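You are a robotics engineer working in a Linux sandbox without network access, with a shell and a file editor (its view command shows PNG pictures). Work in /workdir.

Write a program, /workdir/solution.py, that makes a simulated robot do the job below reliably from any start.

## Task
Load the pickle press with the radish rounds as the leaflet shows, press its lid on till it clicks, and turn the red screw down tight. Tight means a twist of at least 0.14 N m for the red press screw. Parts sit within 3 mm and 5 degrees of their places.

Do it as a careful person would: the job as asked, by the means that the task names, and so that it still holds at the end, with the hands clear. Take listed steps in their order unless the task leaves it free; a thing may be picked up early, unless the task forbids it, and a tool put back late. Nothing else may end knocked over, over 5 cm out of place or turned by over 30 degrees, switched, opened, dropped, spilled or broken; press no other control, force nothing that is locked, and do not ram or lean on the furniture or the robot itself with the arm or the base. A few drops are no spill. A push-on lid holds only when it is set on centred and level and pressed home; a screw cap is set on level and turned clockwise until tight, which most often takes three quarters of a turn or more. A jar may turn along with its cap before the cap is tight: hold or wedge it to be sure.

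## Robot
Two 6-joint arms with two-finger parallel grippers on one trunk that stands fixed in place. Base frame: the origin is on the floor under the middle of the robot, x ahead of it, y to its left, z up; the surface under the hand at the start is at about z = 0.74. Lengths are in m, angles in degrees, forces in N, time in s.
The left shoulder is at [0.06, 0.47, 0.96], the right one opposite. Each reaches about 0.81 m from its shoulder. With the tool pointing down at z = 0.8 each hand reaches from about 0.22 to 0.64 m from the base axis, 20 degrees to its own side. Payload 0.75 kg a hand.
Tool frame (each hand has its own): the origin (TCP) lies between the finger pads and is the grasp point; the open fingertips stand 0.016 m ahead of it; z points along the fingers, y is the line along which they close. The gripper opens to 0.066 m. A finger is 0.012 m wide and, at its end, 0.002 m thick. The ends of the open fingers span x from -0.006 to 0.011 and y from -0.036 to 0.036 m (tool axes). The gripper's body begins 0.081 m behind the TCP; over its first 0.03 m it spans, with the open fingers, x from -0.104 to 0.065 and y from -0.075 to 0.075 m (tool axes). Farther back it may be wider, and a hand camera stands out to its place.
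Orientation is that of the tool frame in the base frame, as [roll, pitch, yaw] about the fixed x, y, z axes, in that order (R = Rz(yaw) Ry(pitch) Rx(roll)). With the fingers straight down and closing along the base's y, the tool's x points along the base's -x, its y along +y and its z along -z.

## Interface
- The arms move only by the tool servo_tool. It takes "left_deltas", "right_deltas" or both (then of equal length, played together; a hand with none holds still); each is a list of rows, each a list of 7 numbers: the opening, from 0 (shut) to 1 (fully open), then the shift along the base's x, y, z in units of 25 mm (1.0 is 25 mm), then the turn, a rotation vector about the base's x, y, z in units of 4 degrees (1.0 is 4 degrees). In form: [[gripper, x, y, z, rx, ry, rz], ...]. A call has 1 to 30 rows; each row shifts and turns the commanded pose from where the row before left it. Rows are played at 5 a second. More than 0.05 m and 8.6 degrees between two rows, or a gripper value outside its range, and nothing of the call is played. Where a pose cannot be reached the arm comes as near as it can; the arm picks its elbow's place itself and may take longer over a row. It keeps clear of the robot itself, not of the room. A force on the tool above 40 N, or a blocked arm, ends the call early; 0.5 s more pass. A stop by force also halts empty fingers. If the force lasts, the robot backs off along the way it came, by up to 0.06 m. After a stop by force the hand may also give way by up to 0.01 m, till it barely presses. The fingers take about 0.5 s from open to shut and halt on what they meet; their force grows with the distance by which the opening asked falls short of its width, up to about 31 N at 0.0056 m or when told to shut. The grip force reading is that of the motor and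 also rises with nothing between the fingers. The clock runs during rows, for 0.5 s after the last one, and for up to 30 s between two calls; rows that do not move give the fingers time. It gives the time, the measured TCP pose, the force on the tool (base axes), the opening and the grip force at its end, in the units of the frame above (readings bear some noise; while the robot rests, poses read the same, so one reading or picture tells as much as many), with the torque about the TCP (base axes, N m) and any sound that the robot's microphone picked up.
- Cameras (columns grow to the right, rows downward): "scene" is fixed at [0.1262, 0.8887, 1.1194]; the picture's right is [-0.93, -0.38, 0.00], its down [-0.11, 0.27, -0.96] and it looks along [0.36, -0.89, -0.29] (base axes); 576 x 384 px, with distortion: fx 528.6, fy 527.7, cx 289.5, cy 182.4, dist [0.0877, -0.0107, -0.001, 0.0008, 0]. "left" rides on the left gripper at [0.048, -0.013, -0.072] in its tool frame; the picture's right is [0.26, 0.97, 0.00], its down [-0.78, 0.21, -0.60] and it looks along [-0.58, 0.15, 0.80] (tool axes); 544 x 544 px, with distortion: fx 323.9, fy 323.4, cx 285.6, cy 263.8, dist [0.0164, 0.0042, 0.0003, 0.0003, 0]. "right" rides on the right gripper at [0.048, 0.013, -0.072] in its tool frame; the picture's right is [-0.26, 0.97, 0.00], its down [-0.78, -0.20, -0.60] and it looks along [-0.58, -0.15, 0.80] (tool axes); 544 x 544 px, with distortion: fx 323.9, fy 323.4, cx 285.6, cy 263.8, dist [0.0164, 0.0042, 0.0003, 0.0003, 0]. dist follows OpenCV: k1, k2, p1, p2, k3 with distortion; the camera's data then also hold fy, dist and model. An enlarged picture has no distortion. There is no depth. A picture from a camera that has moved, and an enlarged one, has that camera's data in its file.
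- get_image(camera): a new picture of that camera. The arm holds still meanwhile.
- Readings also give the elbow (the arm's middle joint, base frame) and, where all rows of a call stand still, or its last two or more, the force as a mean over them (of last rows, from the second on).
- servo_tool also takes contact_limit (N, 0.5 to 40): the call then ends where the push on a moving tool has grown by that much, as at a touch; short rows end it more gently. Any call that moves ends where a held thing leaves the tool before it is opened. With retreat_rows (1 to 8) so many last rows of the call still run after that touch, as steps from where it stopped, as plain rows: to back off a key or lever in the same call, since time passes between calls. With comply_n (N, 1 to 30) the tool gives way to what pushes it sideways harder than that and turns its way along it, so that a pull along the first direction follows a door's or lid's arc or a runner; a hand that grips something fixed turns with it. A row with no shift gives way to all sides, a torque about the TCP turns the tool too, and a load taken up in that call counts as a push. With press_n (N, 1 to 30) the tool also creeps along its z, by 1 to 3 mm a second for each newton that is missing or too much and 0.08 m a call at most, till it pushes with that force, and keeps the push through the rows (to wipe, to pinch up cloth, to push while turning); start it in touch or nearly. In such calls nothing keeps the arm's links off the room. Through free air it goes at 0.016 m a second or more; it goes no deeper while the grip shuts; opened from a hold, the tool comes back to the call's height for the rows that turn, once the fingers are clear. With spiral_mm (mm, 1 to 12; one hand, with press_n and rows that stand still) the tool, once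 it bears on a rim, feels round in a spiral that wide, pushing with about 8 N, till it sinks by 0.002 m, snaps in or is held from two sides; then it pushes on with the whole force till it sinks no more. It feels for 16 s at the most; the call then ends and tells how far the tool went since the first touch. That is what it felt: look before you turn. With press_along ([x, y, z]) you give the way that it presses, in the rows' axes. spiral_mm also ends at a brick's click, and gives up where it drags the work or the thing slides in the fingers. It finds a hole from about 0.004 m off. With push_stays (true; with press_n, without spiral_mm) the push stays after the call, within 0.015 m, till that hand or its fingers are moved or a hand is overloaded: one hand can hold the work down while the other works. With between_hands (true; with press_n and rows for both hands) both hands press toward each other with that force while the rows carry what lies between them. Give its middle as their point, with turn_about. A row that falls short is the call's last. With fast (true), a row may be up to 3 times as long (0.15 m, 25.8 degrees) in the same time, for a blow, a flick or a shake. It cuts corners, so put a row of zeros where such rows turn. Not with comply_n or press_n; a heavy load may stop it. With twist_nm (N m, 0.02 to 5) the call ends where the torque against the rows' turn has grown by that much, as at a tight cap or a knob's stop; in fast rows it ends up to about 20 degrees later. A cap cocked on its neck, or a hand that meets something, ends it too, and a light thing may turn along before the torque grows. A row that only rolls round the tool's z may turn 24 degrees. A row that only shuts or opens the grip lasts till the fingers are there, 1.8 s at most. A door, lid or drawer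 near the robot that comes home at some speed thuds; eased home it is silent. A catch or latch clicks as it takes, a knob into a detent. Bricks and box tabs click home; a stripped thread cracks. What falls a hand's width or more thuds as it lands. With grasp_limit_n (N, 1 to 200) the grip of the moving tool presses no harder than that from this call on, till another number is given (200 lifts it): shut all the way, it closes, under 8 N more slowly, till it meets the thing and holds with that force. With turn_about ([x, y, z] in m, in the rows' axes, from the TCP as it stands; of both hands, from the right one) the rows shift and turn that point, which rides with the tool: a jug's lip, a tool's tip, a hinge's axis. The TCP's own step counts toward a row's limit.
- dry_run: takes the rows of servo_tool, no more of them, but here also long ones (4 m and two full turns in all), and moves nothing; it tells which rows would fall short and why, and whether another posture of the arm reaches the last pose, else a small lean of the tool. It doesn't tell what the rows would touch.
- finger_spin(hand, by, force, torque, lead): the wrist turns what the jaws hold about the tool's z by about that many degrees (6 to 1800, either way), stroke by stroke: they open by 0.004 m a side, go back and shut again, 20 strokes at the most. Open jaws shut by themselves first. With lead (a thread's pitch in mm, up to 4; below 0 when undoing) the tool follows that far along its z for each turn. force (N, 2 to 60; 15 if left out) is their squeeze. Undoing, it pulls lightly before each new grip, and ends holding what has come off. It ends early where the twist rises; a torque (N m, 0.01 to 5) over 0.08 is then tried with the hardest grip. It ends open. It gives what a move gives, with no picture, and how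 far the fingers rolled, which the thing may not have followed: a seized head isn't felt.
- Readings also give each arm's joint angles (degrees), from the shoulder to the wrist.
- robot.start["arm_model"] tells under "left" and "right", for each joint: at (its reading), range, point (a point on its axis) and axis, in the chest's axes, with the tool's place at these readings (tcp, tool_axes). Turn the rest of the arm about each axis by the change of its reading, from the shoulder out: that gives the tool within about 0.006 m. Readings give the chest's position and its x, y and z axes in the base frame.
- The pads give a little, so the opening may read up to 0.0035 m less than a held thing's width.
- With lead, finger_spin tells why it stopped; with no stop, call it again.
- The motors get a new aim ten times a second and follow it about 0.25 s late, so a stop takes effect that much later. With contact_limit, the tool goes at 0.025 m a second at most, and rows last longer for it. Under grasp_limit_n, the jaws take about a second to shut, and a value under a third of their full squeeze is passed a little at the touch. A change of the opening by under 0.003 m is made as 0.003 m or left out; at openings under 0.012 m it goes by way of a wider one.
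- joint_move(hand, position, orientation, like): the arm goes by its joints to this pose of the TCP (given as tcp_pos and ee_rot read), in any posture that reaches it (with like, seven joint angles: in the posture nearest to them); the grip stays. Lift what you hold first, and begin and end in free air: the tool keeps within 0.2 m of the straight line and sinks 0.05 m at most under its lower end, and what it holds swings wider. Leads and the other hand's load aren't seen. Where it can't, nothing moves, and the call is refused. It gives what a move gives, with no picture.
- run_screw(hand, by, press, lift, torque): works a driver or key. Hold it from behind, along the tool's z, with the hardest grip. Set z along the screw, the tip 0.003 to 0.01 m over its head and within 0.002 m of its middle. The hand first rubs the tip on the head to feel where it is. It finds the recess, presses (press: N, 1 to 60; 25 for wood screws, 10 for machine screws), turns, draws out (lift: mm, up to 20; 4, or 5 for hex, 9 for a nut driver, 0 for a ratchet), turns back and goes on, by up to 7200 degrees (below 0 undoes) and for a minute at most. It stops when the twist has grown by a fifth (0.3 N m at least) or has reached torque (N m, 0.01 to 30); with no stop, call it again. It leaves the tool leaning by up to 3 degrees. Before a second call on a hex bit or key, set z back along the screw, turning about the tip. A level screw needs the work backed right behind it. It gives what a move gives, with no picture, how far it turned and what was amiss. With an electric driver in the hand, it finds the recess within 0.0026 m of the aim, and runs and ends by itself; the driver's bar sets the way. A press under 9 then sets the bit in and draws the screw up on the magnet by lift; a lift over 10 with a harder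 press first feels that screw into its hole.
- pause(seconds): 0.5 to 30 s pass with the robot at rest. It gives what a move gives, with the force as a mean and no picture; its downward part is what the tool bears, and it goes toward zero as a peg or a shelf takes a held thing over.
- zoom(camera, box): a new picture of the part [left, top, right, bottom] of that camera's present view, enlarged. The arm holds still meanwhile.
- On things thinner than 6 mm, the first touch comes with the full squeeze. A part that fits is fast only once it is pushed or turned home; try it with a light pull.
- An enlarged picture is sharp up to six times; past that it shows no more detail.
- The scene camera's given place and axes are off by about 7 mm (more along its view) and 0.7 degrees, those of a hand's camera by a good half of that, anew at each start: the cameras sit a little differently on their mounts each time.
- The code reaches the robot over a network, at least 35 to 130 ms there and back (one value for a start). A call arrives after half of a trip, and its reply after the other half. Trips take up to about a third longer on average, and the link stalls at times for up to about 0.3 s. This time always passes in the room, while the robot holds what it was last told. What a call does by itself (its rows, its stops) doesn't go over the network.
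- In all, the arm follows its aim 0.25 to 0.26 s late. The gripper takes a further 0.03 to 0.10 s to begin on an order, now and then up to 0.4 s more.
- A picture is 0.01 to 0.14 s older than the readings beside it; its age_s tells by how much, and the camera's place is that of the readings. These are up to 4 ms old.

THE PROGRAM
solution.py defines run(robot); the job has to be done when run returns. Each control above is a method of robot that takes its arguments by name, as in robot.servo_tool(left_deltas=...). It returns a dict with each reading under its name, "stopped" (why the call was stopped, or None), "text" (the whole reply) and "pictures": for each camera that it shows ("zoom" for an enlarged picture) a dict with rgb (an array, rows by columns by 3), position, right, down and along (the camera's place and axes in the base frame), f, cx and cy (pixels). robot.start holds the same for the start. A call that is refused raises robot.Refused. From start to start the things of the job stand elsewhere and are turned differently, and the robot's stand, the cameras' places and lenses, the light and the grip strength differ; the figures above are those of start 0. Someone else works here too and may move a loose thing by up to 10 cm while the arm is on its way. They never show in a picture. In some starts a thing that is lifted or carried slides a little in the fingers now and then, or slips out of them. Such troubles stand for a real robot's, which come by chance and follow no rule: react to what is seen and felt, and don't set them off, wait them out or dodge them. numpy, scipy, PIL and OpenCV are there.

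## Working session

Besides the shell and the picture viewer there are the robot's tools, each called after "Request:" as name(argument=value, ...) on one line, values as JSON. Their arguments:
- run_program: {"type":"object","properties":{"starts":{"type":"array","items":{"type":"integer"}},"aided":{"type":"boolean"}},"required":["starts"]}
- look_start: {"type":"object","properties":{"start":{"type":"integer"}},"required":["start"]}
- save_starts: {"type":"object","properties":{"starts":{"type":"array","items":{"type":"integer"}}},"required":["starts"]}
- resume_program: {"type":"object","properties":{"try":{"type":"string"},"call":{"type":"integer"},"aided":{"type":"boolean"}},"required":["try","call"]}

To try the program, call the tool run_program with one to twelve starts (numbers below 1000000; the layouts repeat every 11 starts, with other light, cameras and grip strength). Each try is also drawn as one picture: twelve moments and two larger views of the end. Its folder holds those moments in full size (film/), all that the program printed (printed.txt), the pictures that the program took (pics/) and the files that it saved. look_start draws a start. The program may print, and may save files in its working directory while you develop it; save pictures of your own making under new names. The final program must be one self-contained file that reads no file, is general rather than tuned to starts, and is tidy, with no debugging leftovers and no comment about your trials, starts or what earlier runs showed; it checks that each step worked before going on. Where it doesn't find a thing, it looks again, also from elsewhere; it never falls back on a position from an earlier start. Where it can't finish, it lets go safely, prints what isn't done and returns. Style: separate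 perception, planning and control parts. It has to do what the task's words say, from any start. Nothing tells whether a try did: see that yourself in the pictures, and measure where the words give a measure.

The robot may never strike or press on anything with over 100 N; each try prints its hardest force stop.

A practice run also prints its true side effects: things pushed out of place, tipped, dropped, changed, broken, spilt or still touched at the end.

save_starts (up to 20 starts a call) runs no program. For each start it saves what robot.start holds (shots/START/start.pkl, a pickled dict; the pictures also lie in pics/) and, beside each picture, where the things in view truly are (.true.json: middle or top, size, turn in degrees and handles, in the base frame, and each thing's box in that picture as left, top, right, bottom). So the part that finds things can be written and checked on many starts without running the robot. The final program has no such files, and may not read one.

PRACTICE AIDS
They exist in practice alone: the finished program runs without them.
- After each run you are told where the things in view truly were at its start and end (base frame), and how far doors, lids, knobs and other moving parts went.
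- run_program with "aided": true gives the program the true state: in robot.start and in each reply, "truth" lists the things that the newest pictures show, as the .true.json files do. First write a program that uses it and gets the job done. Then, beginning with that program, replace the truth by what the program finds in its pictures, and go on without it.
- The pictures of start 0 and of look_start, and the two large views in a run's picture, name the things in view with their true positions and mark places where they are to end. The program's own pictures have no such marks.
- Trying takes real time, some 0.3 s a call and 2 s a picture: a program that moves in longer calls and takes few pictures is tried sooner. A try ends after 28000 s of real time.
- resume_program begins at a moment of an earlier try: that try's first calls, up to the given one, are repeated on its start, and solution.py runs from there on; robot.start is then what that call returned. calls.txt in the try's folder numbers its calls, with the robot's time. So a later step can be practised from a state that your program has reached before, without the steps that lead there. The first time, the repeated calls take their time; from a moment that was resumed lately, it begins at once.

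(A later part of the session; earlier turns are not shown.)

```bash
cd /workdir && cat src/g_arm.py src/h_job.py; for f in dev/logged.py dev/mk.py dev/replay.py dev/e6.py dev/e7.py; do echo "## $f"; cat $f; done
```

```text
# ----------------------------------------------------------------------------
# Control, part 1: an arm with soft joints
# ----------------------------------------------------------------------------
class Arm:
    """Drives one arm so that its true joints follow a path.

    Friction holds a joint until the command leads it by a dead band, and the
    shoulder droops under the arm's weight. So the command is kept ahead by both.
    """
    ROW = np.array([25 * MM] * 3 + [4 * DEG] * 3)
    SHOULDER = np.eye(6)[1]

    def __init__(self, robot, world, hand):
        self.robot, self.world, self.hand = robot, world, hand
        self.chain = world.chains[hand]
        self.bands = np.array([0.25, 0.8, 0.55, 0.17, 0.2, 0.3]) * DEG
        self.read(robot.start)
        self.opening = self.width
        self.lose_command()

    def read(self, reply):
        self.reply = reply
        self.width = self.world.width[self.hand] = reply[f"{self.hand}_width"]
        self.world.moved(self.hand, self.chain.solve(stated_pose(reply, self.hand)))

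    @property
    def readings(self):
        return self.world.angles[self.hand]

    @property
    def angles(self):
        """The joints' true angles, as far as they are known."""
        return self.readings + self.world.error(self.hand)

    @property
    def pose(self):
        return self.world.frame(self.hand)

    def command_for(self, q, ways):
        """The command that rests the readings at q after the joints went those ways (-1 to 1)."""
        load = self.chain.reach(q) / 0.5
        return (q - 1.45 * DEG * load * self.SHOULDER
                + ways * self.bands * np.where(self.SHOULDER, load, 1))

    def lose_command(self):
        """The robot has set its own command; guess it, and learn it anew from the next moves."""
        self.ways, self.lessons = np.zeros(6), np.zeros(6)
        self.command = self.command_for(self.readings, self.ways)

    def learn(self, start):
        """Joints that have moved in free air show where the command is, and how wide their band."""
        moved = (self.readings - start) * np.sign(self.ways) > 0.3 * DEG
        surplus = (self.command - self.command_for(self.readings, np.sign(self.ways))) * moved
        self.bands += (0.08 * np.clip(surplus, -0.4 * DEG, 0.4 * DEG) * np.sign(self.ways)
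                       * (self.lessons > 2))
        self.lessons += moved
        self.command = self.command - surplus / np.clip(self.lessons, 1, 4)

    def row_to(self, command):
        step = offset(self.chain.forward(command), self.chain.forward(self.command))
        self.command = command
        return [min(self.opening / Gripper.OPEN, 1.0), *(step / self.ROW).tolist()]

    def still(self, count):
        return [self.row_to(self.command)] * count

    def play(self, rows, **options):
        """Play rows; tell why the robot stopped short, if it did."""
        for first in range(0, len(rows), 30):
            self.read(self.robot.servo_tool(
                **{f"{self.hand}_deltas": rows[first:first + 30]}, **options))
            short = [key for key in self.reply if "out of reach" in key]
            if self.reply["stopped"] or short:
                self.lose_command()
                return self.reply["stopped"] or short[0]
        return None

    def follow(self, path, free=True, **options):
        """Follow a path of true joint angles, through free air or into touch."""
        rows, start = [], self.readings
        turned = start.copy()
        for q in np.array(path) - self.world.error(self.hand):
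            going = np.abs(q - turned) > 0.12 * DEG
            self.ways = np.where(going, np.sign(q - turned), self.ways)
            turned = np.where(going, q, turned)
            command = self.command_for(q, self.ways)
            size = offset(self.chain.forward(command), self.chain.forward(self.command))
            count = 1 + int(np.linalg.norm((size / self.ROW).reshape(2, 3), axis=1).max() / 1.9)
            rows += [self.row_to(c) for c in np.linspace(self.command, command, count + 1)[1:]]
        stopped = self.play(rows + self.still(1), **options)
        if free and not stopped:
            self.learn(start)
        return stopped

    def glide(self, *poses, step=6 * MM, **options):
        """Go slowly along straight lines through the poses."""
        corners = [self.angles] + [self.chain.solve(T) for T in poses]
        return self.follow([q for a, b in zip(corners, corners[1:])
                            for q in path_between(self.chain, a, b, step, 2.5 * DEG)], **options)

    def open(self, width, rows=3):
        """Set the fingers' gap, in so many even steps."""
        steps = []
        for self.opening in np.linspace(self.width, min(width, Gripper.OPEN), rows + 1)[1:]:
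            steps += self.still(1)
        self.play(steps + self.still(1))

    def shut(self, force):
        self.opening = 0.0
        self.play(self.still(3), grasp_limit_n=force)
# ----------------------------------------------------------------------------
# Control, part 2: looking, taking and setting down
# ----------------------------------------------------------------------------
class Unfinished(Exception):
    """The job can't go on."""


class Worker:
    """The two arms and their cameras, with the skills that every step needs."""
    SURVEY = [(0.24, 0.17), (0.36, 0.06), (0.46, 0.17)]
    WIDER_SURVEY = [(0.22, 0.02), (0.24, 0.31), (0.38, 0.31), (0.52, 0.31), (0.38, 0.17)]

    def __init__(self, robot):
        self.robot = robot
        self.world = World({hand: Chain(robot.start["arm_model"][hand],
                                        robot.start["chest position"]) for hand in HANDS})
        self.arms = {hand: Arm(robot, self.world, hand) for hand in HANDS}
        self.eyes = Eyes(robot, self.world)
        self.planner = Planner(self.world)

    def overhead(self, hand, x, y, tilt=0.0):
        """A pose high over the table, y to the hand's own side."""
        side = np.sign(self.world.chains[hand].shoulder[1])
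        return tool_pose([x, side * y, TABLE + 0.27], 0.0, tilt)

    def travel(self, hand, target):
        arm = self.arms[hand]
        path = self.planner.route(hand, arm.angles, target)
        if path and self.planner.crowds(hand, path):
            self.park(other(hand))
        return arm.follow(path) if path else None

    def park(self, hand):
        arm = self.arms[hand]
        arm.follow(self.planner.route(hand, arm.angles, self.overhead(hand, 0.27, 0.42, 30 * DEG))
                   or [arm.angles])

    def look(self, hand, names=None, around=None):
        """Take a picture and track the parts in it; tell which were seen, missed or hidden."""
        view = self.eyes.view(hand, around)
        return {name: view.track(name) for name in names or self.world.parts()}

    def calibrate(self):
        for hand in HANDS:
            self.arms[hand].opening = 30 * MM
            self.park(hand)
        for hand in HANDS:
            if not self.eyes.view(hand).fingers():
                self.travel(hand, self.overhead(hand, 0.36, 0.36, 45 * DEG))
                if not self.eyes.view(hand).fingers():
                    raise Unfinished(f"the {hand} camera doesn't show its fingers")
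            self.arms[hand].opening = Gripper.OPEN

    def search(self, view, names):
        for kind, group in itertools.groupby(names, kind_of):
            for name in group:
                if name not in self.world.value and not view.find(name):
                    break

    def survey(self):
        """Look over the table until every part has been found."""
        names = ("lid", "plate", "rack", "tub", *RADISHES, "screw")
        for places in (self.SURVEY, self.WIDER_SURVEY):
            for hand in HANDS:
                for x, y in places:
                    if places is not self.SURVEY and len(self.world.parts()) == len(names):
                        return
                    self.travel(hand, self.overhead(hand, x, y))
                    view = self.eyes.view(hand)
                    for name in self.world.parts():
                        view.track(name)
                    self.search(view, names)

    def watch(self, hand, name):
        """Let the other hand's camera see the held part together with the tub."""
        far = other(hand)
        post = self.planner.viewpoint(far, carry(self.world.frame("tub"), RIM * UP), 0.37, 48 * DEG)
        if np.linalg.norm(offset(post, self.arms[far].pose)[:3]) > 0.02:
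            self.arms[far].opening = Gripper.OPEN
            self.arms[far].follow(self.planner.route(far, self.arms[far].angles, post))
        return self.look(far, ["tub", name], around="tub")

    def take(self, name, transfer):
        """Grip a part and lift it."""
        world, hand, grip = self.world, transfer.hand, GRIPS[kind_of(name)]
        arm = self.arms[hand]

        def target():
            return world.frame(name) @ transfer.grasp

        arm.opening = min((grip.width + 14) * MM, Gripper.OPEN)
        self.travel(hand, raised(target(), 0.05))
        world.loosen(name, sigmas((1.5, 1.5, 0), (0, 0, 0 if kind_of(name) == "radish" else 1.5)))
        if not self.look(hand)[name]:
            return False
        arm.glide(raised(target(), 0.03), target())
        if not self.look(hand, [name])[name]:
            arm.glide(raised(arm.pose, 0.05))
            return False
        if np.linalg.norm(offset(target(), arm.pose)[:3]) > 1.5 * MM:
            arm.glide(target())
        arm.shut(grip.force)
        world.attach(name, hand)
        world.loosen(name, sigmas(1.5, 3))
        arm.glide(raised(arm.pose, 0.04))
        return self.look(hand, [name])[name]

    def release(self, hand, name, parent):
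        arm, grip = self.arms[hand], GRIPS[kind_of(name)]
        self.world.attach(name, parent)
        arm.open((grip.width + 2 * grip.gap) * MM)
        arm.glide(raised(arm.pose, 0.06))
        self.world.loosen(name, sigmas(1.5, 2))

    def inspect(self, hand, names):
        """Look into the tub from above."""
        self.arms[hand].opening = Gripper.OPEN
        self.travel(hand, self.planner.viewpoint(
            hand, carry(self.world.frame("tub"), 0.03 * UP), 0.22, 15 * DEG))
        return self.look(hand, names)

    def relocate(self, name):
        """Find a part again that is not where it was: near its old place first, then anywhere."""
        world, place = self.world, self.world.frame(name)[:3, 3] * [1, 1, 0] + TABLE * UP
        world.forget(name)
        hands = sorted((hand for hand in HANDS if world.held(hand) is None),
                       key=lambda hand: np.linalg.norm(place - world.chains[hand].shoulder))
        for hand in hands:
            self.arms[hand].opening = Gripper.OPEN
            self.travel(hand, self.planner.viewpoint(hand, place, 0.33, 18 * DEG))
            view = self.eyes.view(hand)
            for part in world.parts():
                view.track(part)
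            if view.find(name):
                return
        self.survey()
## dev/logged.py
import pickle as _pk, time as _tm, base64 as _b64, zlib as _zl, traceback as _tb
np.set_printoptions(precision=2,suppress=True,linewidth=200)
_out=[]
def P(*a): _out.append(' '.join(str(x) for x in a))
def U(T,S=None): return np.round(offset(T,np.eye(4) if S is None else S)/sigmas(1,1),1)
class Logged:
    def __init__(s,r):
        s._r=r; s.start=r.start; s.Refused=r.Refused; s.log=[]; s.n=0; s.tag=None; s.marks={}
        s.log.append(s._strip(r.start,'start',{}))
    def _strip(s,r,name,k):
        e={a:b for a,b in r.items() if a!='pictures'}; e['name']=name; e['args']=k; e['n']=s.n; e['tag']=s.tag
        e['pics']={c:{a:b for a,b in p.items() if a!='rgb'} for c,p in r.get('pictures',{}).items()}
        return e
    def __getattr__(s,name):
        f=getattr(s._r,name)
        def g(**k):
            r=f(**k); s.n+=1; s.log.append(s._strip(r,name,k))
            odd={a:b for a,b in r.items() if b is not None and not a.startswith(('left_','right_','chest')) and a not in('text','time','pictures','truth','taken') and 'joints allow' not in a and 'times; it has' not in a}
            if odd: P(f'  [{s.n}] {name}',odd)
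            return r
        return g
    def mark(s,job,label):
        st={'n':s.n,'world':{k:v for k,v in vars(job.world).items() if k!='chains'},'shoulders':{h:c.shoulder for h,c in job.world.chains.items()},
            'arms':{h:{k:v for k,v in vars(a).items() if k not in('robot','world','chain','reply')} for h,a in job.arms.items()},
            'mounts':job.eyes.mounts,'lenses':{h:{k:v for k,v in vars(l).items() if k not in('rgb','smooth','open')} for h,l in job.eyes.lenses.items()},
            'planner':{k:v for k,v in vars(job.planner).items() if k!='world'},'job':{k:v for k,v in vars(job).items() if k not in('robot','world','arms','eyes','planner')}}
        s.marks[label]=_pk.dumps(st); P(f'MARK {label} call {s.n}')
    def restore(s,cls,blob):
        st=_pk.loads(_zl.decompress(_b64.b64decode(blob))); s.n=st['n']
        def make(c,d): o=c.__new__(c); vars(o).update(d); return o
        w=make(World,st['world']); w.chains={h:make(Chain,{'shoulder':p}) for h,p in st['shoulders'].items()}
        job=make(cls,st['job']); job.robot=s; job.world=w
        job.arms={h:make(Arm,dict(d,robot=s,world=w,chain=w.chains[h],reply=s.start)) for h,d in st['arms'].items()}
        job.eyes=make(Eyes,dict(robot=s,world=w,mounts=st['mounts'],lenses={h:make(Picture,d) for h,d in st['lenses'].items()}))
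        job.planner=make(Planner,dict(st['planner'],world=w)); return job
    def save(s):
        if getattr(s._r,'offline',False) is True: return
        _pk.dump(s.log,open('log.pkl','wb')); _pk.dump(s.marks,open('marks.pkl','wb')); open('out.txt','w').write('\n'.join(_out)+'\n')
_track=View.track
_fits=[]
def _tr(self,name):
    w=self.world; T0=w.frame(name,self.camera); f0=self.fit; got=[]
    self.fit=lambda *a:got.append(f0(*a)) or got[-1]
    r=_track(self,name); del self.fit; f=got[0]
    _fits.append((_R[0].n,self.picture,name,f,r)) if getattr(_R[0]._r,'offline',False) is True else None
    if r is not None: P(f'    [{_R[0].n}] {self.hand} sees {name}: {r} {f.count}/{f.expected} s={getattr(f,"surprise",-1):.0f}',U(f.T,T0))
    return r
View.track=_tr
_R=[None]
def run(robot):
    robot=_R[0]=Logged(robot)
    try: experiment(robot)
    except Exception:
        P(_tb.format_exc()); print(_tb.format_exc()[-400:])
    finally: robot.save()
## dev/mk.py
# usage: mk.py dev/eN.py [run_folder mark]  -> solution.py
import sys,glob,pickle,base64,zlib
src=[open(f).read().rstrip('\n')+'\n' for f in sorted(glob.glob('/workdir/src/*.py'))]
s='\n\n'.join(src)
if len(sys.argv)>1:
    blob=None
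    if len(sys.argv)>3:
        m=pickle.load(open(sys.argv[2]+'/marks.pkl','rb'))[sys.argv[3]]; blob=base64.b64encode(zlib.compress(m)).decode(); print('resume at call',pickle.loads(m)['n'])
    s=s.replace('\ndef run(robot):','\ndef real_run(robot):')+'\n'+open('/workdir/dev/logged.py').read()+f'\nBLOB={blob!r}\n'+open(sys.argv[1]).read()
compile(s,'solution.py','exec')
open('/workdir/solution.py','w').write(s)
## dev/replay.py
# usage: replay.py run_folder [call numbers to draw...]  (replays the present solution.py on the logged replies)
import sys,pickle,glob,os,numpy as np,cv2
from PIL import Image
sys.path.insert(0,'/workdir/dev')
def draw(G,pic,fits,sc=1):
    im=cv2.resize(pic.rgb,None,fx=sc,fy=sc,interpolation=cv2.INTER_CUBIC)
    for F in fits:
        if not hasattr(F,'match'): continue
        o=F.outline
        for p,m,sg in zip(pic.project(G['carry'](F.T,o.shape.points[o.index])),F.match,o.signed):
            cv2.circle(im,tuple(np.round(((p+.5)*sc-.5)*8).astype(int)),7,((0,255,0) if sg else (0,0,255)) if m>0.25 else ((255,0,0) if sg else (255,128,255)),-1,cv2.LINE_AA,3)
        for p in pic.project(G['carry'](F.T,o.shape.dots[F.dot_index])): cv2.circle(im,tuple(np.round(((p+.5)*sc-.5)*8).astype(int)),10,(0,255,255),-1,cv2.LINE_AA,3)
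    return im
class Stop(BaseException): pass
class Fake:
    offline=True
    class Refused(Exception): pass
    def __init__(s,run,until=10**9):
        s.log=pickle.load(open(run+'/log.pkl','rb')); s.k=0; s.until=until
        fs=sorted(glob.glob(run+'/pics/*.png'),key=lambda f:int(os.path.basename(f).split('_')[0])); s.first=[f for f in fs if os.path.basename(f).startswith('000')]
        es=[e for e in s.log[1:] if e['name'] in('get_image','zoom')]
        for e,f in zip(es[::-1],fs[::-1]): e['file']=f
        s.start=s.reply(s.log[0])
    def reply(s,e):
        r={k:v for k,v in e.items() if k not in('name','args','n','tag','pics','file')}; r['pictures']={}
        for c,p in e['pics'].items():
            f=e.get('file') or [f for f in s.first if c in os.path.basename(f)]
            if f: r['pictures'][c]=dict(p,rgb=np.array(Image.open(f if isinstance(f,str) else f[0]).convert('RGB')))
        return r
    def __getattr__(s,name):
        def g(**k):
            s.k+=1
            if s.k>=len(s.log) or s.log[s.k]['name']!=name or s.log[s.k]['n']>s.until: print('replay ends at',s.k,name); raise Stop
            return s.reply(s.log[s.k])
        return g
def replay(run,until=10**9,patch=None):
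    G={}; exec(compile(open('/workdir/solution.py').read(),'/workdir/solution.py','exec'),G)
    if patch: patch(G)
    try: G['run'](Fake(run,until))
    except Stop: pass
    return G
def sheet(G,calls,out='/workdir/tmp/m.png',cols=3,sc=1):
    ims=[]
    for n in calls:
        fs=[f for f in G['_fits'] if f[0]==n]
        if not fs: continue
        im=draw(G,fs[0][1],[f[3] for f in fs],sc); cv2.putText(im,str(n),(4,18),0,.6,(255,255,0),2); ims.append(im)
    cols=min(cols,len(ims)); ims+=[ims[0]*0]*(-len(ims)%cols)
    Image.fromarray(np.vstack([np.hstack(ims[i:i+cols]) for i in range(0,len(ims),cols)])).save(out)
if __name__=='__main__':
    calls=[int(a) for a in sys.argv[2:]]
    G=replay(sys.argv[1],max(calls) if calls else 10**9)
    if calls: sheet(G,calls)
    else: print('\n'.join(G['_out']))
## dev/e6.py
def goal_of(job,name):
    w=job.world; tub=w.frame('tub'); turn=yaw_of(w.frame(name,'tub'))
    return tub@pose(LEVELS[kind_of(name)]*UP,rz(turn-wrap(turn,np.pi/2)))
def square(job,name,tilt,play):
    w=job.world; R=job.robot
    for k in range(3):
        t=job.planner.transfer(name,w.frame(name),goal_of(job,name)); hand=t.hand; arm=job.arms[hand]
        P('plan',name,t.cost,hand,heading_of(t.grasp)/DEG,np.arccos(-t.grasp[2,2])/DEG)
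        rel=inverse(w.frame('tub'))@t.goal
        ok=job.take(name,t); P('took',ok,arm.width,arm.reply[hand+'_grip_force'],U(w.frame(hand,name),t.grasp))
        if ok or w.held(hand): break
        job.relocate(name)
    seat=job.planner.seat(hand,name,w.frame('tub')@rel); rel=inverse(w.frame('tub'))@seat
    def way():
        tub=w.frame('tub'); g=w.frame(hand,name)
        return [T@g for T in funnel(tub@rel,tub,arm.chain.bearing(tub[:3,3]),tilt*DEG,play*MM)+[raised(tub@rel,-1.5*MM)]]
    job.travel(hand,raised(way()[0],0.025))
    w.loosen(name,sigmas(.7,1)); job.look(hand,[name,'tub']); job.watch(hand,name)
    P('miss',U(arm.pose,raised(way()[0],.025)))
    arm.glide(way()[0]); job.watch(hand,name); job.look(hand,[name,'tub']); P('miss0',U(arm.pose,way()[0]))
    R.mark(job,name+' hover')
    for k in range(1,6):
        arm.glide(way()[k],free=k==1,step=3*MM); P('k',k,'miss',U(arm.pose,way()[k]),arm.reply[hand+'_force'])
        w.loosen(name,sigmas(.5,1)); w.loosen('tub',sigmas((.7,.7,0),(0,0,.5))); job.look(hand,[name]); job.watch(hand,name); P('  rel',U(w.frame(name,'tub'),rel))
    job.release(hand,name,'tub'); job.inspect(hand,['tub',name]); P('final',U(w.frame(name,'tub'),rel))
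    R.mark(job,name+' done')
def experiment(R):
    job=Worker(R); w=job.world
    job.calibrate(); job.survey(); P([(n,U(w.frame(n))) for n in w.parts()]); R.mark(job,'surveyed')
    square(job,'rack',8,1.3)
    for h in HANDS: job.park(h)
## dev/e7.py
def radish(job,name,q):
    w=job.world; R=job.robot; rel=pose([*q,LEVELS['radish']])
    for k in range(3):
        t=job.planner.transfer(name,w.frame(name),w.frame('tub')@rel); hand=t.hand; arm=job.arms[hand]
        P('plan',name,t.cost,hand,heading_of(t.grasp)/DEG,np.arccos(-t.grasp[2,2])/DEG)
        ok=job.take(name,t); P('took',ok,arm.width,arm.reply[hand+'_grip_force'],U(w.frame(hand,name),t.grasp))
        if ok or w.held(hand): break
        job.relocate(name)
    def seat(): return job.planner.seat(hand,name,w.frame('tub')@rel)
    s=inverse(w.frame('tub'))@seat(); P('lean',tilt_of(s)/DEG)
    def tool(h): return raised(w.frame('tub')@s@w.frame(hand,name),h)
    job.travel(hand,tool(.07)); w.loosen(name,sigmas(.7,1)); job.look(hand); P('miss',U(arm.pose,tool(.07)))
    arm.glide(tool(.05),tool(.022)); job.look(hand); P('miss',U(arm.pose,tool(.022)))
    R.mark(job,name+' hover')
    arm.glide(tool(.012),tool(-.0005),step=3*MM,free=False); w.loosen(name,sigmas(.7,2)); job.look(hand); P('miss',U(arm.pose,tool(0)),'rel',U(w.frame(name,'tub'),s))
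    w.attach(name,'tub'); arm.open((39.3+5)*MM); w.loosen(name,sigmas(2,(5,5,0))); job.look(hand); P('opened',arm.width,U(w.frame(name,'tub'),rel))
    arm.glide(raised(arm.pose,.06)); w.set(name,rel,sigmas((2.5,2.5,.5),(1,1,.1)),'tub'); job.look(hand); P('lifted',U(w.frame(name,'tub'),rel),'tub',U(w.frame('tub')))
    R.mark(job,name+' done')
def experiment(R):
    job=R.restore(Worker,BLOB); w=job.world
    w.set('rack',pose(LEVELS['rack']*UP,rz(np.round(yaw_of(w.frame('rack','tub'))/(np.pi/2))*np.pi/2)),sigmas((.7,.7,.3),(.2,.2,.6)),'tub'); job.look('left')
    todo=list(RADISHES); qs=list(QUARTERS)
    while todo:
        c=[(job.planner.transfer(n,w.frame(n),w.frame('tub')@pose([*q,LEVELS['radish']])).cost,i,j) for i,n in enumerate(todo) for j,q in enumerate(qs)]
        M=np.minimum(np.array(c)[:,0].reshape(len(todo),-1),30); P(M)
        p=min(itertools.permutations(range(len(todo))),key=lambda p:M[range(len(p)),p].sum()); i=int(np.argmax(M[range(len(p)),p]))
        radish(job,todo.pop(i),qs.pop(p[i]))
    job.inspect('left',None); P([(n,U(w.frame(n,'tub'))) for n in RADISHES]); R.mark(job,'loaded')
    for h in HANDS: job.park(h)
```

```bash
cd /workdir && cut -c1-200 runs/012_start0/out.txt; ls runs/012_start0
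```

```text
    [53] left sees tub: True 106/138 s=1 [-0.1 -0.1 -0.   0.1 -0.  -0. ]
    [53] left sees rack: True 73/195 s=0 [ 0.  -0.3 -0.1 -0.1  0.1 -0.1]
    [53] left sees lid: True 59/60 s=2 [ 0.2  0.6  0.8 -0.  -0.1  0. ]
    [53] left sees radish 2: True 58/59 s=4 [ 0.6 -0.6  1.   0.7 -0.5 -0.2]
    [53] left sees radish 3: True 56/57 s=3 [ 0.3 -0.   1.2  0.9 -0.5 -0.2]
    [53] left sees radish 4: True 21/26 s=3 [-0.3  0.1 -0.7 -0.7  0.1  0. ]
[[ 3.12  3.62  2.82  3.24]
 [10.45 11.12 10.53  9.64]
 [30.    3.8  30.    3.78]
 [ 3.62  3.94  2.95  3.14]]
plan radish 2 9.636281591932244 left -40.000000000000014 25.000000000000004
    [55] left sees radish 2: True 135/142 s=15 [ 0.9  1.3 -0.5  2.4  0.4  0.2]
    [55] left sees radish 3: True 77/79 s=12 [ 0.3  0.5  0.2  2.2  0.2 -0.3]
    [57] left sees radish 2: True 110/139 s=5 [ 0.1  0.1 -0.2  0.9  0.1  0.1]
    [61] left sees radish 2: True 128/131 s=5 [ 0.4  2.9 -2.3  1.2 -0.8  0.5]
took True 0.038 7.7 [-1.6  1.4 -8.1 -0.2 -0.3  1.1]
lean 10.999999999999527
    [63] left sees tub: True 55/64 s=2 [ 1.4  0.2  0.3 -0.1  0.1  0.2]
    [63] left sees rack: True 24/107 s=0 [-0.1  0.1 -0.2 -0.  -0.  -0.1]
    [63] left sees screw: True 33/33 s=1 [-0.  -0.3  0.9  0.5  0.   0.5]
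    [63] left sees radish 2: True 127/133 s=1 [-0.   0.  -0.1  0.2 -1.7  0.7]
    [63] left sees radish 3: True 54/54 s=3 [-0.2 -0.1 -0.5  0.8 -0.1 -0.1]
miss [-0.7  0.4 -0.9  0.2  0.3 -1.8]
    [65] left sees tub: False 2/64 s=2 [-0.9  1.  -0.4 -0.1 -0.1 -0.1]
    [65] left sees rack: False 1/110 s=5 [0.2 0.8 0.8 0.1 0.1 0. ]
    [65] left sees radish 2: True 119/128 s=0 [ 0.1  0.  -0.1 -0.   0.   0.2]
miss [-0.4 -3.1  7.2 -0.1 -0.8 -0.3]
MARK radish 2 hover call 65
    [67] left sees tub: False 0/58 s=5 [ 1.  -1.9  0.3  0.1  0.1  0.2]
    [67] left sees rack: False 6/89 s=5 [ 0.4 -1.3 -0.3  0.1  0.4 -0.2]
    [67] left sees radish 2: True 105/134 s=1 [ 0.2 -0.  -0.1  1.6  0.2  0.9]
miss [ 6.7 -0.  14.6 -0.2  0.5  0.5] rel [ 6.4 -0.1 14.6 -0.2  0.5  0.5]
    [69] left sees tub: False 1/59 s=1 [ 0.5 -1.   0.1  0.   0.   0.2]
    [69] left sees rack: False 1/88 s=2 [ 0.6 -0.6  0.   0.1  0.2 -0.1]
    [69] left sees radish 2: True 99/133 s=4 [-1.1 -1.   3.6 -1.   0.1  2.6]
opened 0.0446 [ 9.2 -0.6 15.9 12.9 -4.2 39.3]
    [71] left sees tub: False 1/87 s=0 [-0.3 -0.1  0.1 -0.  -0.  -0. ]
    [71] left sees rack: False 5/56 s=20 [ 4.5 -2.1  0.8  0.2  0.5  0.6]
    [71] left sees screw: True 34/34 s=1 [ 0.9  0.3  0.6  0.3 -0.1  0.3]
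    [71] left sees radish 2: False 2/107 s=0 [-1.1  0.   0.2  0.3  0.   0.1]
    [71] left sees radish 3: True 103/103 s=1 [-0.1 -0.  -0.5  0.3  0.   0.1]
lifted [ 0. -0.  0.  0.  0.  0.] tub [441.7  82.7 740.1  -0.   -0.   -0.2]
MARK radish 2 done call 71
[[ 3.14  3.62  2.81]
 [30.    3.95 30.  ]
 [ 3.63  3.94  2.95]]
plan radish 3 3.9541052717139005 right 40.0 25.000000000000004
    [74] right sees radish 3: True 135/135 s=4 [ 1.2 -0.7  1.1  0.5  0.1  0.7]
    [76] right sees radish 3: True 133/142 s=4 [ 0.2 -0.5  0.2  0.2  0.1  0.7]
    [80] right sees radish 3: True 137/142 s=1 [ 1.2 -0.6 -0.9  0.1  0.9 -0. ]
took True 0.0383 3.9 [ 2.5  2.2  3.9  0.1 -0.5 -0.6]
lean 13.999999999999869
    [82] right sees tub: False 1/74 s=0 [-0.5  0.3  0.4 -0.1  0.  -0. ]
    [82] right sees rack: False 3/81 s=10 [ 3.5  2.5  1.8 -0.3  0.2  0.1]
    [82] right sees plate: True 47/47 s=1 [-0.5  1.   0.4 -0.2 -0.1  0.1]
    [82] right sees lid: True 31/31 s=2 [ 0.2  0.7  0.  -0.2  0.1 -0.1]
    [82] right sees screw: True 44/44 s=2 [-0.3  0.2  0.7 -0.2  0.   0.3]
    [82] right sees radish 3: True 136/144 s=0 [ 0.  -0.1  0.1  0.1 -0.6  0.4]
miss [-2.3 -1.2 -2.3  0.1  1.  -0.5]
    [84] right sees tub: False 2/67 s=3 [-1.  -0.5 -0.3 -0.   0.1 -0. ]
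    [84] right sees rack: False 2/81 s=0 [ 0.2 -0.3 -0.1  0.   0.   0. ]
    [84] right sees plate: True 36/36 s=0 [-0.1  0.2  0.2 -0.1 -0.1 -0. ]
    [84] right sees lid: True 32/32 s=1 [-0.   0.6 -0.  -0.1  0.1 -0.1]
    [84] right sees screw: True 43/44 s=2 [-0.3  0.2  0.6 -0.1 -0.   0.3]
    [84] right sees radish 3: False 8/143 s=1 [ 0.1 -0.1  0.3 -0.1 -0.2  0.2]
miss [ 0.3  7.8 22.8  2.6 -0.6  0.4]
MARK radish 3 hover call 84
  [85] servo_tool {'stopped': 'stopped in row 13 (right hand): the held thing left the tool; the commanded pose is now the measured one', 'stopped in row 13 (right hand)': 'the held thing left the too
    [86] right sees tub: False 4/77 s=3 [-0.7  1.7  0.5 -0.2 -0.   0. ]
    [86] right sees rack: False 0/72 s=0 [ 0.3 -0.1  0.1 -0.  -0.   0. ]
    [86] right sees plate: True 29/29 s=0 [ 0.2 -0.1  0.1 -0.  -0.1  0.1]
    [86] right sees lid: False 12/39 s=1 [-0.2  0.3  0.  -0.  -0.   0. ]
    [86] right sees screw: True 26/26 s=1 [ 0.  -0.   0.5 -0.   0.1  0.2]
    [86] right sees radish 3: False 11/146 s=15 [ 0.7  2.6 -0.8 -0.8 -1.5 -2.2]
miss [ 0.8  5.7 28.8  1.8 -0.8  0.6] rel [ 1.2  6.8 28.9  1.8 -0.8  0.6]
    [88] right sees tub: False 1/71 s=0 [ 0.1 -0.6 -0.2  0.   0.   0. ]
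    [88] right sees rack: False 2/71 s=4 [ 1.1 -1.5 -0.1  0.1 -0.1  0.1]
    [88] right sees plate: True 28/28 s=0 [ 0.1  0.  -0.   0.  -0.  -0. ]
    [88] right sees lid: False 13/42 s=1 [-0.3  0.5  0.  -0.1 -0.   0. ]
    [88] right sees screw: True 23/24 s=0 [-0.1  0.5  0.2 -0.1  0.   0. ]
    [88] right sees radish 3: False 13/146 s=1 [ 1.2  1.7 -0.9 -2.  -0.8  1.3]
opened 0.0446 [  0.7   6.9  33.5  -4.8 -14.6  50. ]
    [90] right sees tub: False 1/94 s=0 [-0.2  0.4  0.3 -0.1 -0.  -0. ]
    [90] right sees rack: False 1/46 s=0 [-0.  -0.1 -0.1  0.   0.  -0. ]
    [90] right sees plate: True 68/68 s=1 [-0.3  0.6  0.2 -0.2 -0.1  0.1]
    [90] right sees lid: True 58/59 s=1 [-0.1 -0.1  0.3 -0.  -0.1  0.1]
    [90] right sees screw: True 45/45 s=1 [-0.4 -0.3  0.3 -0.  -0.1  0.2]
    [90] right sees radish 3: False 7/67 s=3 [ 0.4  2.   3.9 -0.1 -0.1 -0.3]
lifted [-0. -0.  0.  0.  0.  0.] tub [441.8  82.9 740.1  -0.    0.   -0.1]
MARK radish 3 done call 90
[[3.15 2.82]
 [3.64 2.95]]
plan radish 1 3.151150209142595 left -59.99999999999999 10.000000000000012
    [93] left sees tub: False 0/25 s=0 [ 0.4 -0.3 -0.3  0.1  0.1 -0. ]
    [93] left sees radish 1: True 126/126 s=9 [-3.   0.5  3.   1.4  0.2  0.2]
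    [93] left sees radish 4: False 82/128 s=11 [-0.3  1.9 -2.4 -0.1 -0.6 -0.6]
    [95] left sees radish 1: True 145/147 s=3 [ 0.  -0.2  1.3  0.5  0.1  0.1]
    [98] left sees radish 1: True 127/139 s=2 [ 0.5 -1.  -1.5  0.6 -0.2  0.4]
took True 0.038 7.5 [ 0.1  0.2 -2.1 -0.7 -0.1  0.8]
lean 11.000000000000394
    [100] left sees tub: False 0/67 s=2 [-1.7  1.  -0.5 -0.1 -0.2 -0.2]
    [100] left sees rack: False 4/65 s=2 [ 0.8 -0.5 -0.4 -0.   0.2 -0.1]
    [100] left sees lid: True 48/48 s=2 [-0.3  1.2  0.1 -0.2 -0.  -0.2]
    [100] left sees radish 1: True 134/136 s=0 [-0.  -0.  -0.1  0.  -0.1  0. ]
    [100] left sees radish 2: False 9/113 s=6 [ 5.6  0.3 -0.2  0.2  0.5  0.5]
    [100] left sees radish 3: False 9/46 s=5 [-2.7  3.1  3.5  0.3  0.2 -0. ]
miss [-0.4  0.4 -3.   0.1  0.2  0.3]
  [101] servo_tool {'stopped': 'stopped in row 11 (left hand): the held thing left the tool; the commanded pose is now the measured one', 'stopped in row 11 (left hand)': 'the held thing left the tool
    [102] left sees tub: False 1/44 s=1 [ 0.7 -0.1 -0.   0.   0.   0.1]
    [102] left sees rack: False 1/41 s=5 [-1.  -0.3  0.3  0.  -0.3  0.2]
    [102] left sees radish 1: False 4/138 s=3 [ 0.1  0.2  0.2  0.5 -0.2 -0.1]
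    [102] left sees radish 2: False 14/138 s=2 [ 3.4 -0.3 -0.6  0.2 -0.  -0.1]
    [102] left sees radish 3: False 0/41 s=0 [-0.3  0.2  0.3  0.   0.  -0. ]
miss [ 2.3  1.6  0.1  0.2 -0.5 -0. ]
MARK radish 1 hover call 102
    [104] left sees tub: False 1/46 s=0 [ 0.4 -0.4  0.1  0.   0.   0. ]
    [104] left sees rack: False 1/37 s=1 [ 0.1  0.4  0.5 -0.  -0.   0. ]
    [104] left sees radish 1: False 4/118 s=2 [-0.5 -1.   0.1 -0.3  0.6  0.4]
    [104] left sees radish 2: False 14/134 s=4 [-1.  -2.7 -1.   0.5  1.1  1. ]
    [104] left sees radish 3: False 0/51 s=0 [-0.4  1.1  1.   0.   0.  -0. ]
miss [ 1.1  1.3  0.1  0.1 -0.2 -0.1] rel [ 1.2  1.4  0.1  0.1 -0.2 -0.1]
    [106] left sees tub: False 1/51 s=2 [-1.2  1.1 -0.1 -0.1 -0.1 -0.1]
    [106] left sees rack: False 1/33 s=1 [-0.9  1.1 -0.  -0.1 -0.  -0.2]
    [106] left sees radish 1: False 15/129 s=12 [ 3.5 -6.2 -0.2 -2.2 -4.2 -2.4]
    [106] left sees radish 2: False 11/141 s=1 [ 1.7  1.7  0.7 -0.4 -0.5 -0.3]
    [106] left sees radish 3: False 1/49 s=0 [ 0.1  0.9  0.7  0.  -0.  -0. ]
opened 0.0442 [  1.2   1.7   3.7 -10.    5.4  59.7]
    [108] left sees tub: False 4/84 s=1 [-0.   0.8  0.3 -0.1 -0.  -0. ]
    [108] left sees rack: False 1/53 s=1 [-0.3  0.3 -0.1  0.   0.1 -0.2]
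    [108] left sees lid: True 45/46 s=0 [-0.2  0.4 -0.1 -0.1 -0.  -0.1]
    [108] left sees radish 1: False 7/123 s=2 [-1.9  1.6  1.3 -0.3  0.   0. ]
    [108] left sees radish 2: False 10/124 s=5 [ 5.5  0.6 -0.7 -0.1 -0.3 -0.2]
    [108] left sees radish 3: False 5/54 s=8 [ 3.1  5.2  4.   0.3 -0.1 -0.2]
lifted [ 0. -0. -0.  0.  0.  0.] tub [441.9  82.9 740.1  -0.    0.   -0.1]
MARK radish 1 done call 108
[[2.95]]
plan radish 4 2.9489193219448047 right -30.00000000000003 4.999999999999992
    [111] right sees tub: False 1/31 s=0 [ 0.5  0.  -0.5  0.   0.1  0. ]
    [111] right sees radish 4: True 125/135 s=20 [-2.2  1.4  0.1  2.2  0.8  0.9]
    [113] right sees radish 4: True 136/145 s=13 [-0.1 -0.2 -0.2  1.5  0.1  0.3]
    [117] right sees radish 4: True 135/140 s=8 [-4.5  0.7 -0.   0.2 -2.6  0.7]
took True 0.038 7.3 [ 0.8 -0.6  0.1  0.4 -0.9  0.8]
lean 14.0
    [119] right sees tub: False 2/131 s=2 [ 1.4  0.3 -0.2 -0.   0.2 -0. ]
    [119] right sees rack: False 3/32 s=24 [ 4.7 -2.4 -3.   0.2  0.2  0.4]
    [119] right sees radish 1: False 8/51 s=9 [ 6.6 -4.5 -2.9 -0.   0.2  0. ]
    [119] right sees radish 3: False 9/119 s=1 [-1.   1.9  0.6  0.1  0.1  0.2]
    [119] right sees radish 4: True 130/138 s=0 [-0.1 -0.   0.2 -0.1 -0.3  0.1]
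miss [ 1.7 -1.5  1.1 -0.4  0.7 -1.1]
    [121] right sees tub: False 19/112 s=8 [ 2.2  1.4 -1.8 -0.2  0.1  0.5]
    [121] right sees rack: False 0/42 s=0 [-0.8  0.   0.5  0.  -0.1 -0. ]
    [121] right sees radish 2: False 2/63 s=1 [ 1.7  1.3 -0.1 -0.2  0.2  0.1]
    [121] right sees radish 3: False 4/134 s=3 [ 2.9  2.8  1.7  0.2 -0.1  0.1]
    [121] right sees radish 4: False 21/144 s=6 [-0.  -0.3 -0.4 -0.3  0.3 -0.1]
miss [ 2.2 -1.2  1.8  0.3 -0.1 -0.7]
MARK radish 4 hover call 121
    [123] right sees tub: False 55/130 s=16 [-0.6  3.2  1.3 -0.4 -0.3  0.7]
    [123] right sees rack: False 1/39 s=0 [-0.2  0.3 -0.  -0.   0.  -0. ]
    [123] right sees radish 2: False 5/100 s=1 [ 1.5 -2.3 -0.6 -0.2 -0.  -0.1]
    [123] right sees radish 3: False 8/89 s=4 [-4.   3.1  0.7  0.2  0.4  0.5]
    [123] right sees radish 4: False 57/119 s=65 [-1.3 -2.5 -2.5 12.3 -3.2 -2.7]
miss [-0.3  3.5  7.8  0.6 -0.2  0. ] rel [-0.2  3.8  7.8  0.6 -0.2  0. ]
    [125] right sees tub: False 55/145 s=5 [ 0.1  1.   0.1 -0.1  0.3 -0.4]
    [125] right sees rack: False 0/36 s=3 [ 0.8  1.8 -0.5 -0.1  0.1 -0.1]
    [125] right sees radish 2: False 5/94 s=3 [-0.1 -4.1 -1.9  0.4 -0.1  0. ]
    [125] right sees radish 3: False 8/77 s=4 [ 1.5  2.1  0.6 -0.7 -1.  -1. ]
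    [125] right sees radish 4: False 13/127 s=0 [-0.1 -0.1  0.4 -2.5 -1.4 -2.1]
opened 0.0439 [-0.2  3.3 12.4 14.3 -3.8 29.9]
    [127] right sees tub: False 60/161 s=6 [-0.1  0.6  0.1  0.   0.3 -0.5]
    [127] right sees rack: False 6/53 s=4 [ 1.7  1.4 -0.5 -0.1  0.4 -0.3]
    [127] right sees lid: True 26/26 s=1 [ 0.5  1.6  0.6 -0.1 -0.   0.1]
    [127] right sees radish 1: False 2/52 s=1 [-2.4  0.9 -0.2  0.   0.1  0.1]
    [127] right sees radish 2: False 6/93 s=0 [ 0.   0.3  0.4  0.3 -0.1  0.1]
    [127] right sees radish 3: False 10/116 s=4 [-3.   2.4  0.9  0.3  0.9  0.8]
    [127] right sees radish 4: False 4/112 s=0 [-1.1  0.1  0.   0.2 -0.2 -0. ]
lifted [-0.  0.  0.  0.  0.  0.] tub [441.9  83.1 740.1  -0.    0.   -0.1]
MARK radish 4 done call 127
    [130] left sees tub: False 68/136 s=21 [-3.4  0.7  1.1 -0.1 -0.2 -0.6]
    [130] left sees rack: False 14/99 s=4 [ 1.2 -0.3 -0.8  0.1  0.3 -0.4]
    [130] left sees lid: True 49/57 s=1 [ 0.2 -0.2  0.4 -0.   0.1 -0.1]
    [130] left sees radish 1: False 4/75 s=3 [-0.8 -4.2 -1.6 -0.2  0.1  0.1]
    [130] left sees radish 2: False 2/73 s=1 [-0.5  2.   0.6  0.1  0.1  0. ]
    [130] left sees radish 3: False 14/95 s=6 [-1.6 -5.6 -2.6 -0.2  0.1  0.1]
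    [130] left sees radish 4: False 5/90 s=2 [ 2.6  1.7  0.9  0.2 -0.3 -0.1]
[('radish 1', array([28., 28., 11.,  0.,  0.,  0.])), ('radish 2', array([ 28., -28.,  11.,   0.,   0.,   0.])), ('radish 3', array([-28.,  28.,  11.,   0.,   0.,   0.])), ('radish 4', array([-28., -2
MARK loaded call 130
calls.txt
film
film.png
log.pkl
marks.pkl
out.txt
pics
printed.txt
solution.py
```

```bash
cd /workdir && export OMP_NUM_THREADS=1 && python3 dev/replay.py runs/012_start0 55 57 61 63 65 67
```

```text
replay ends at 16 servo_tool
```

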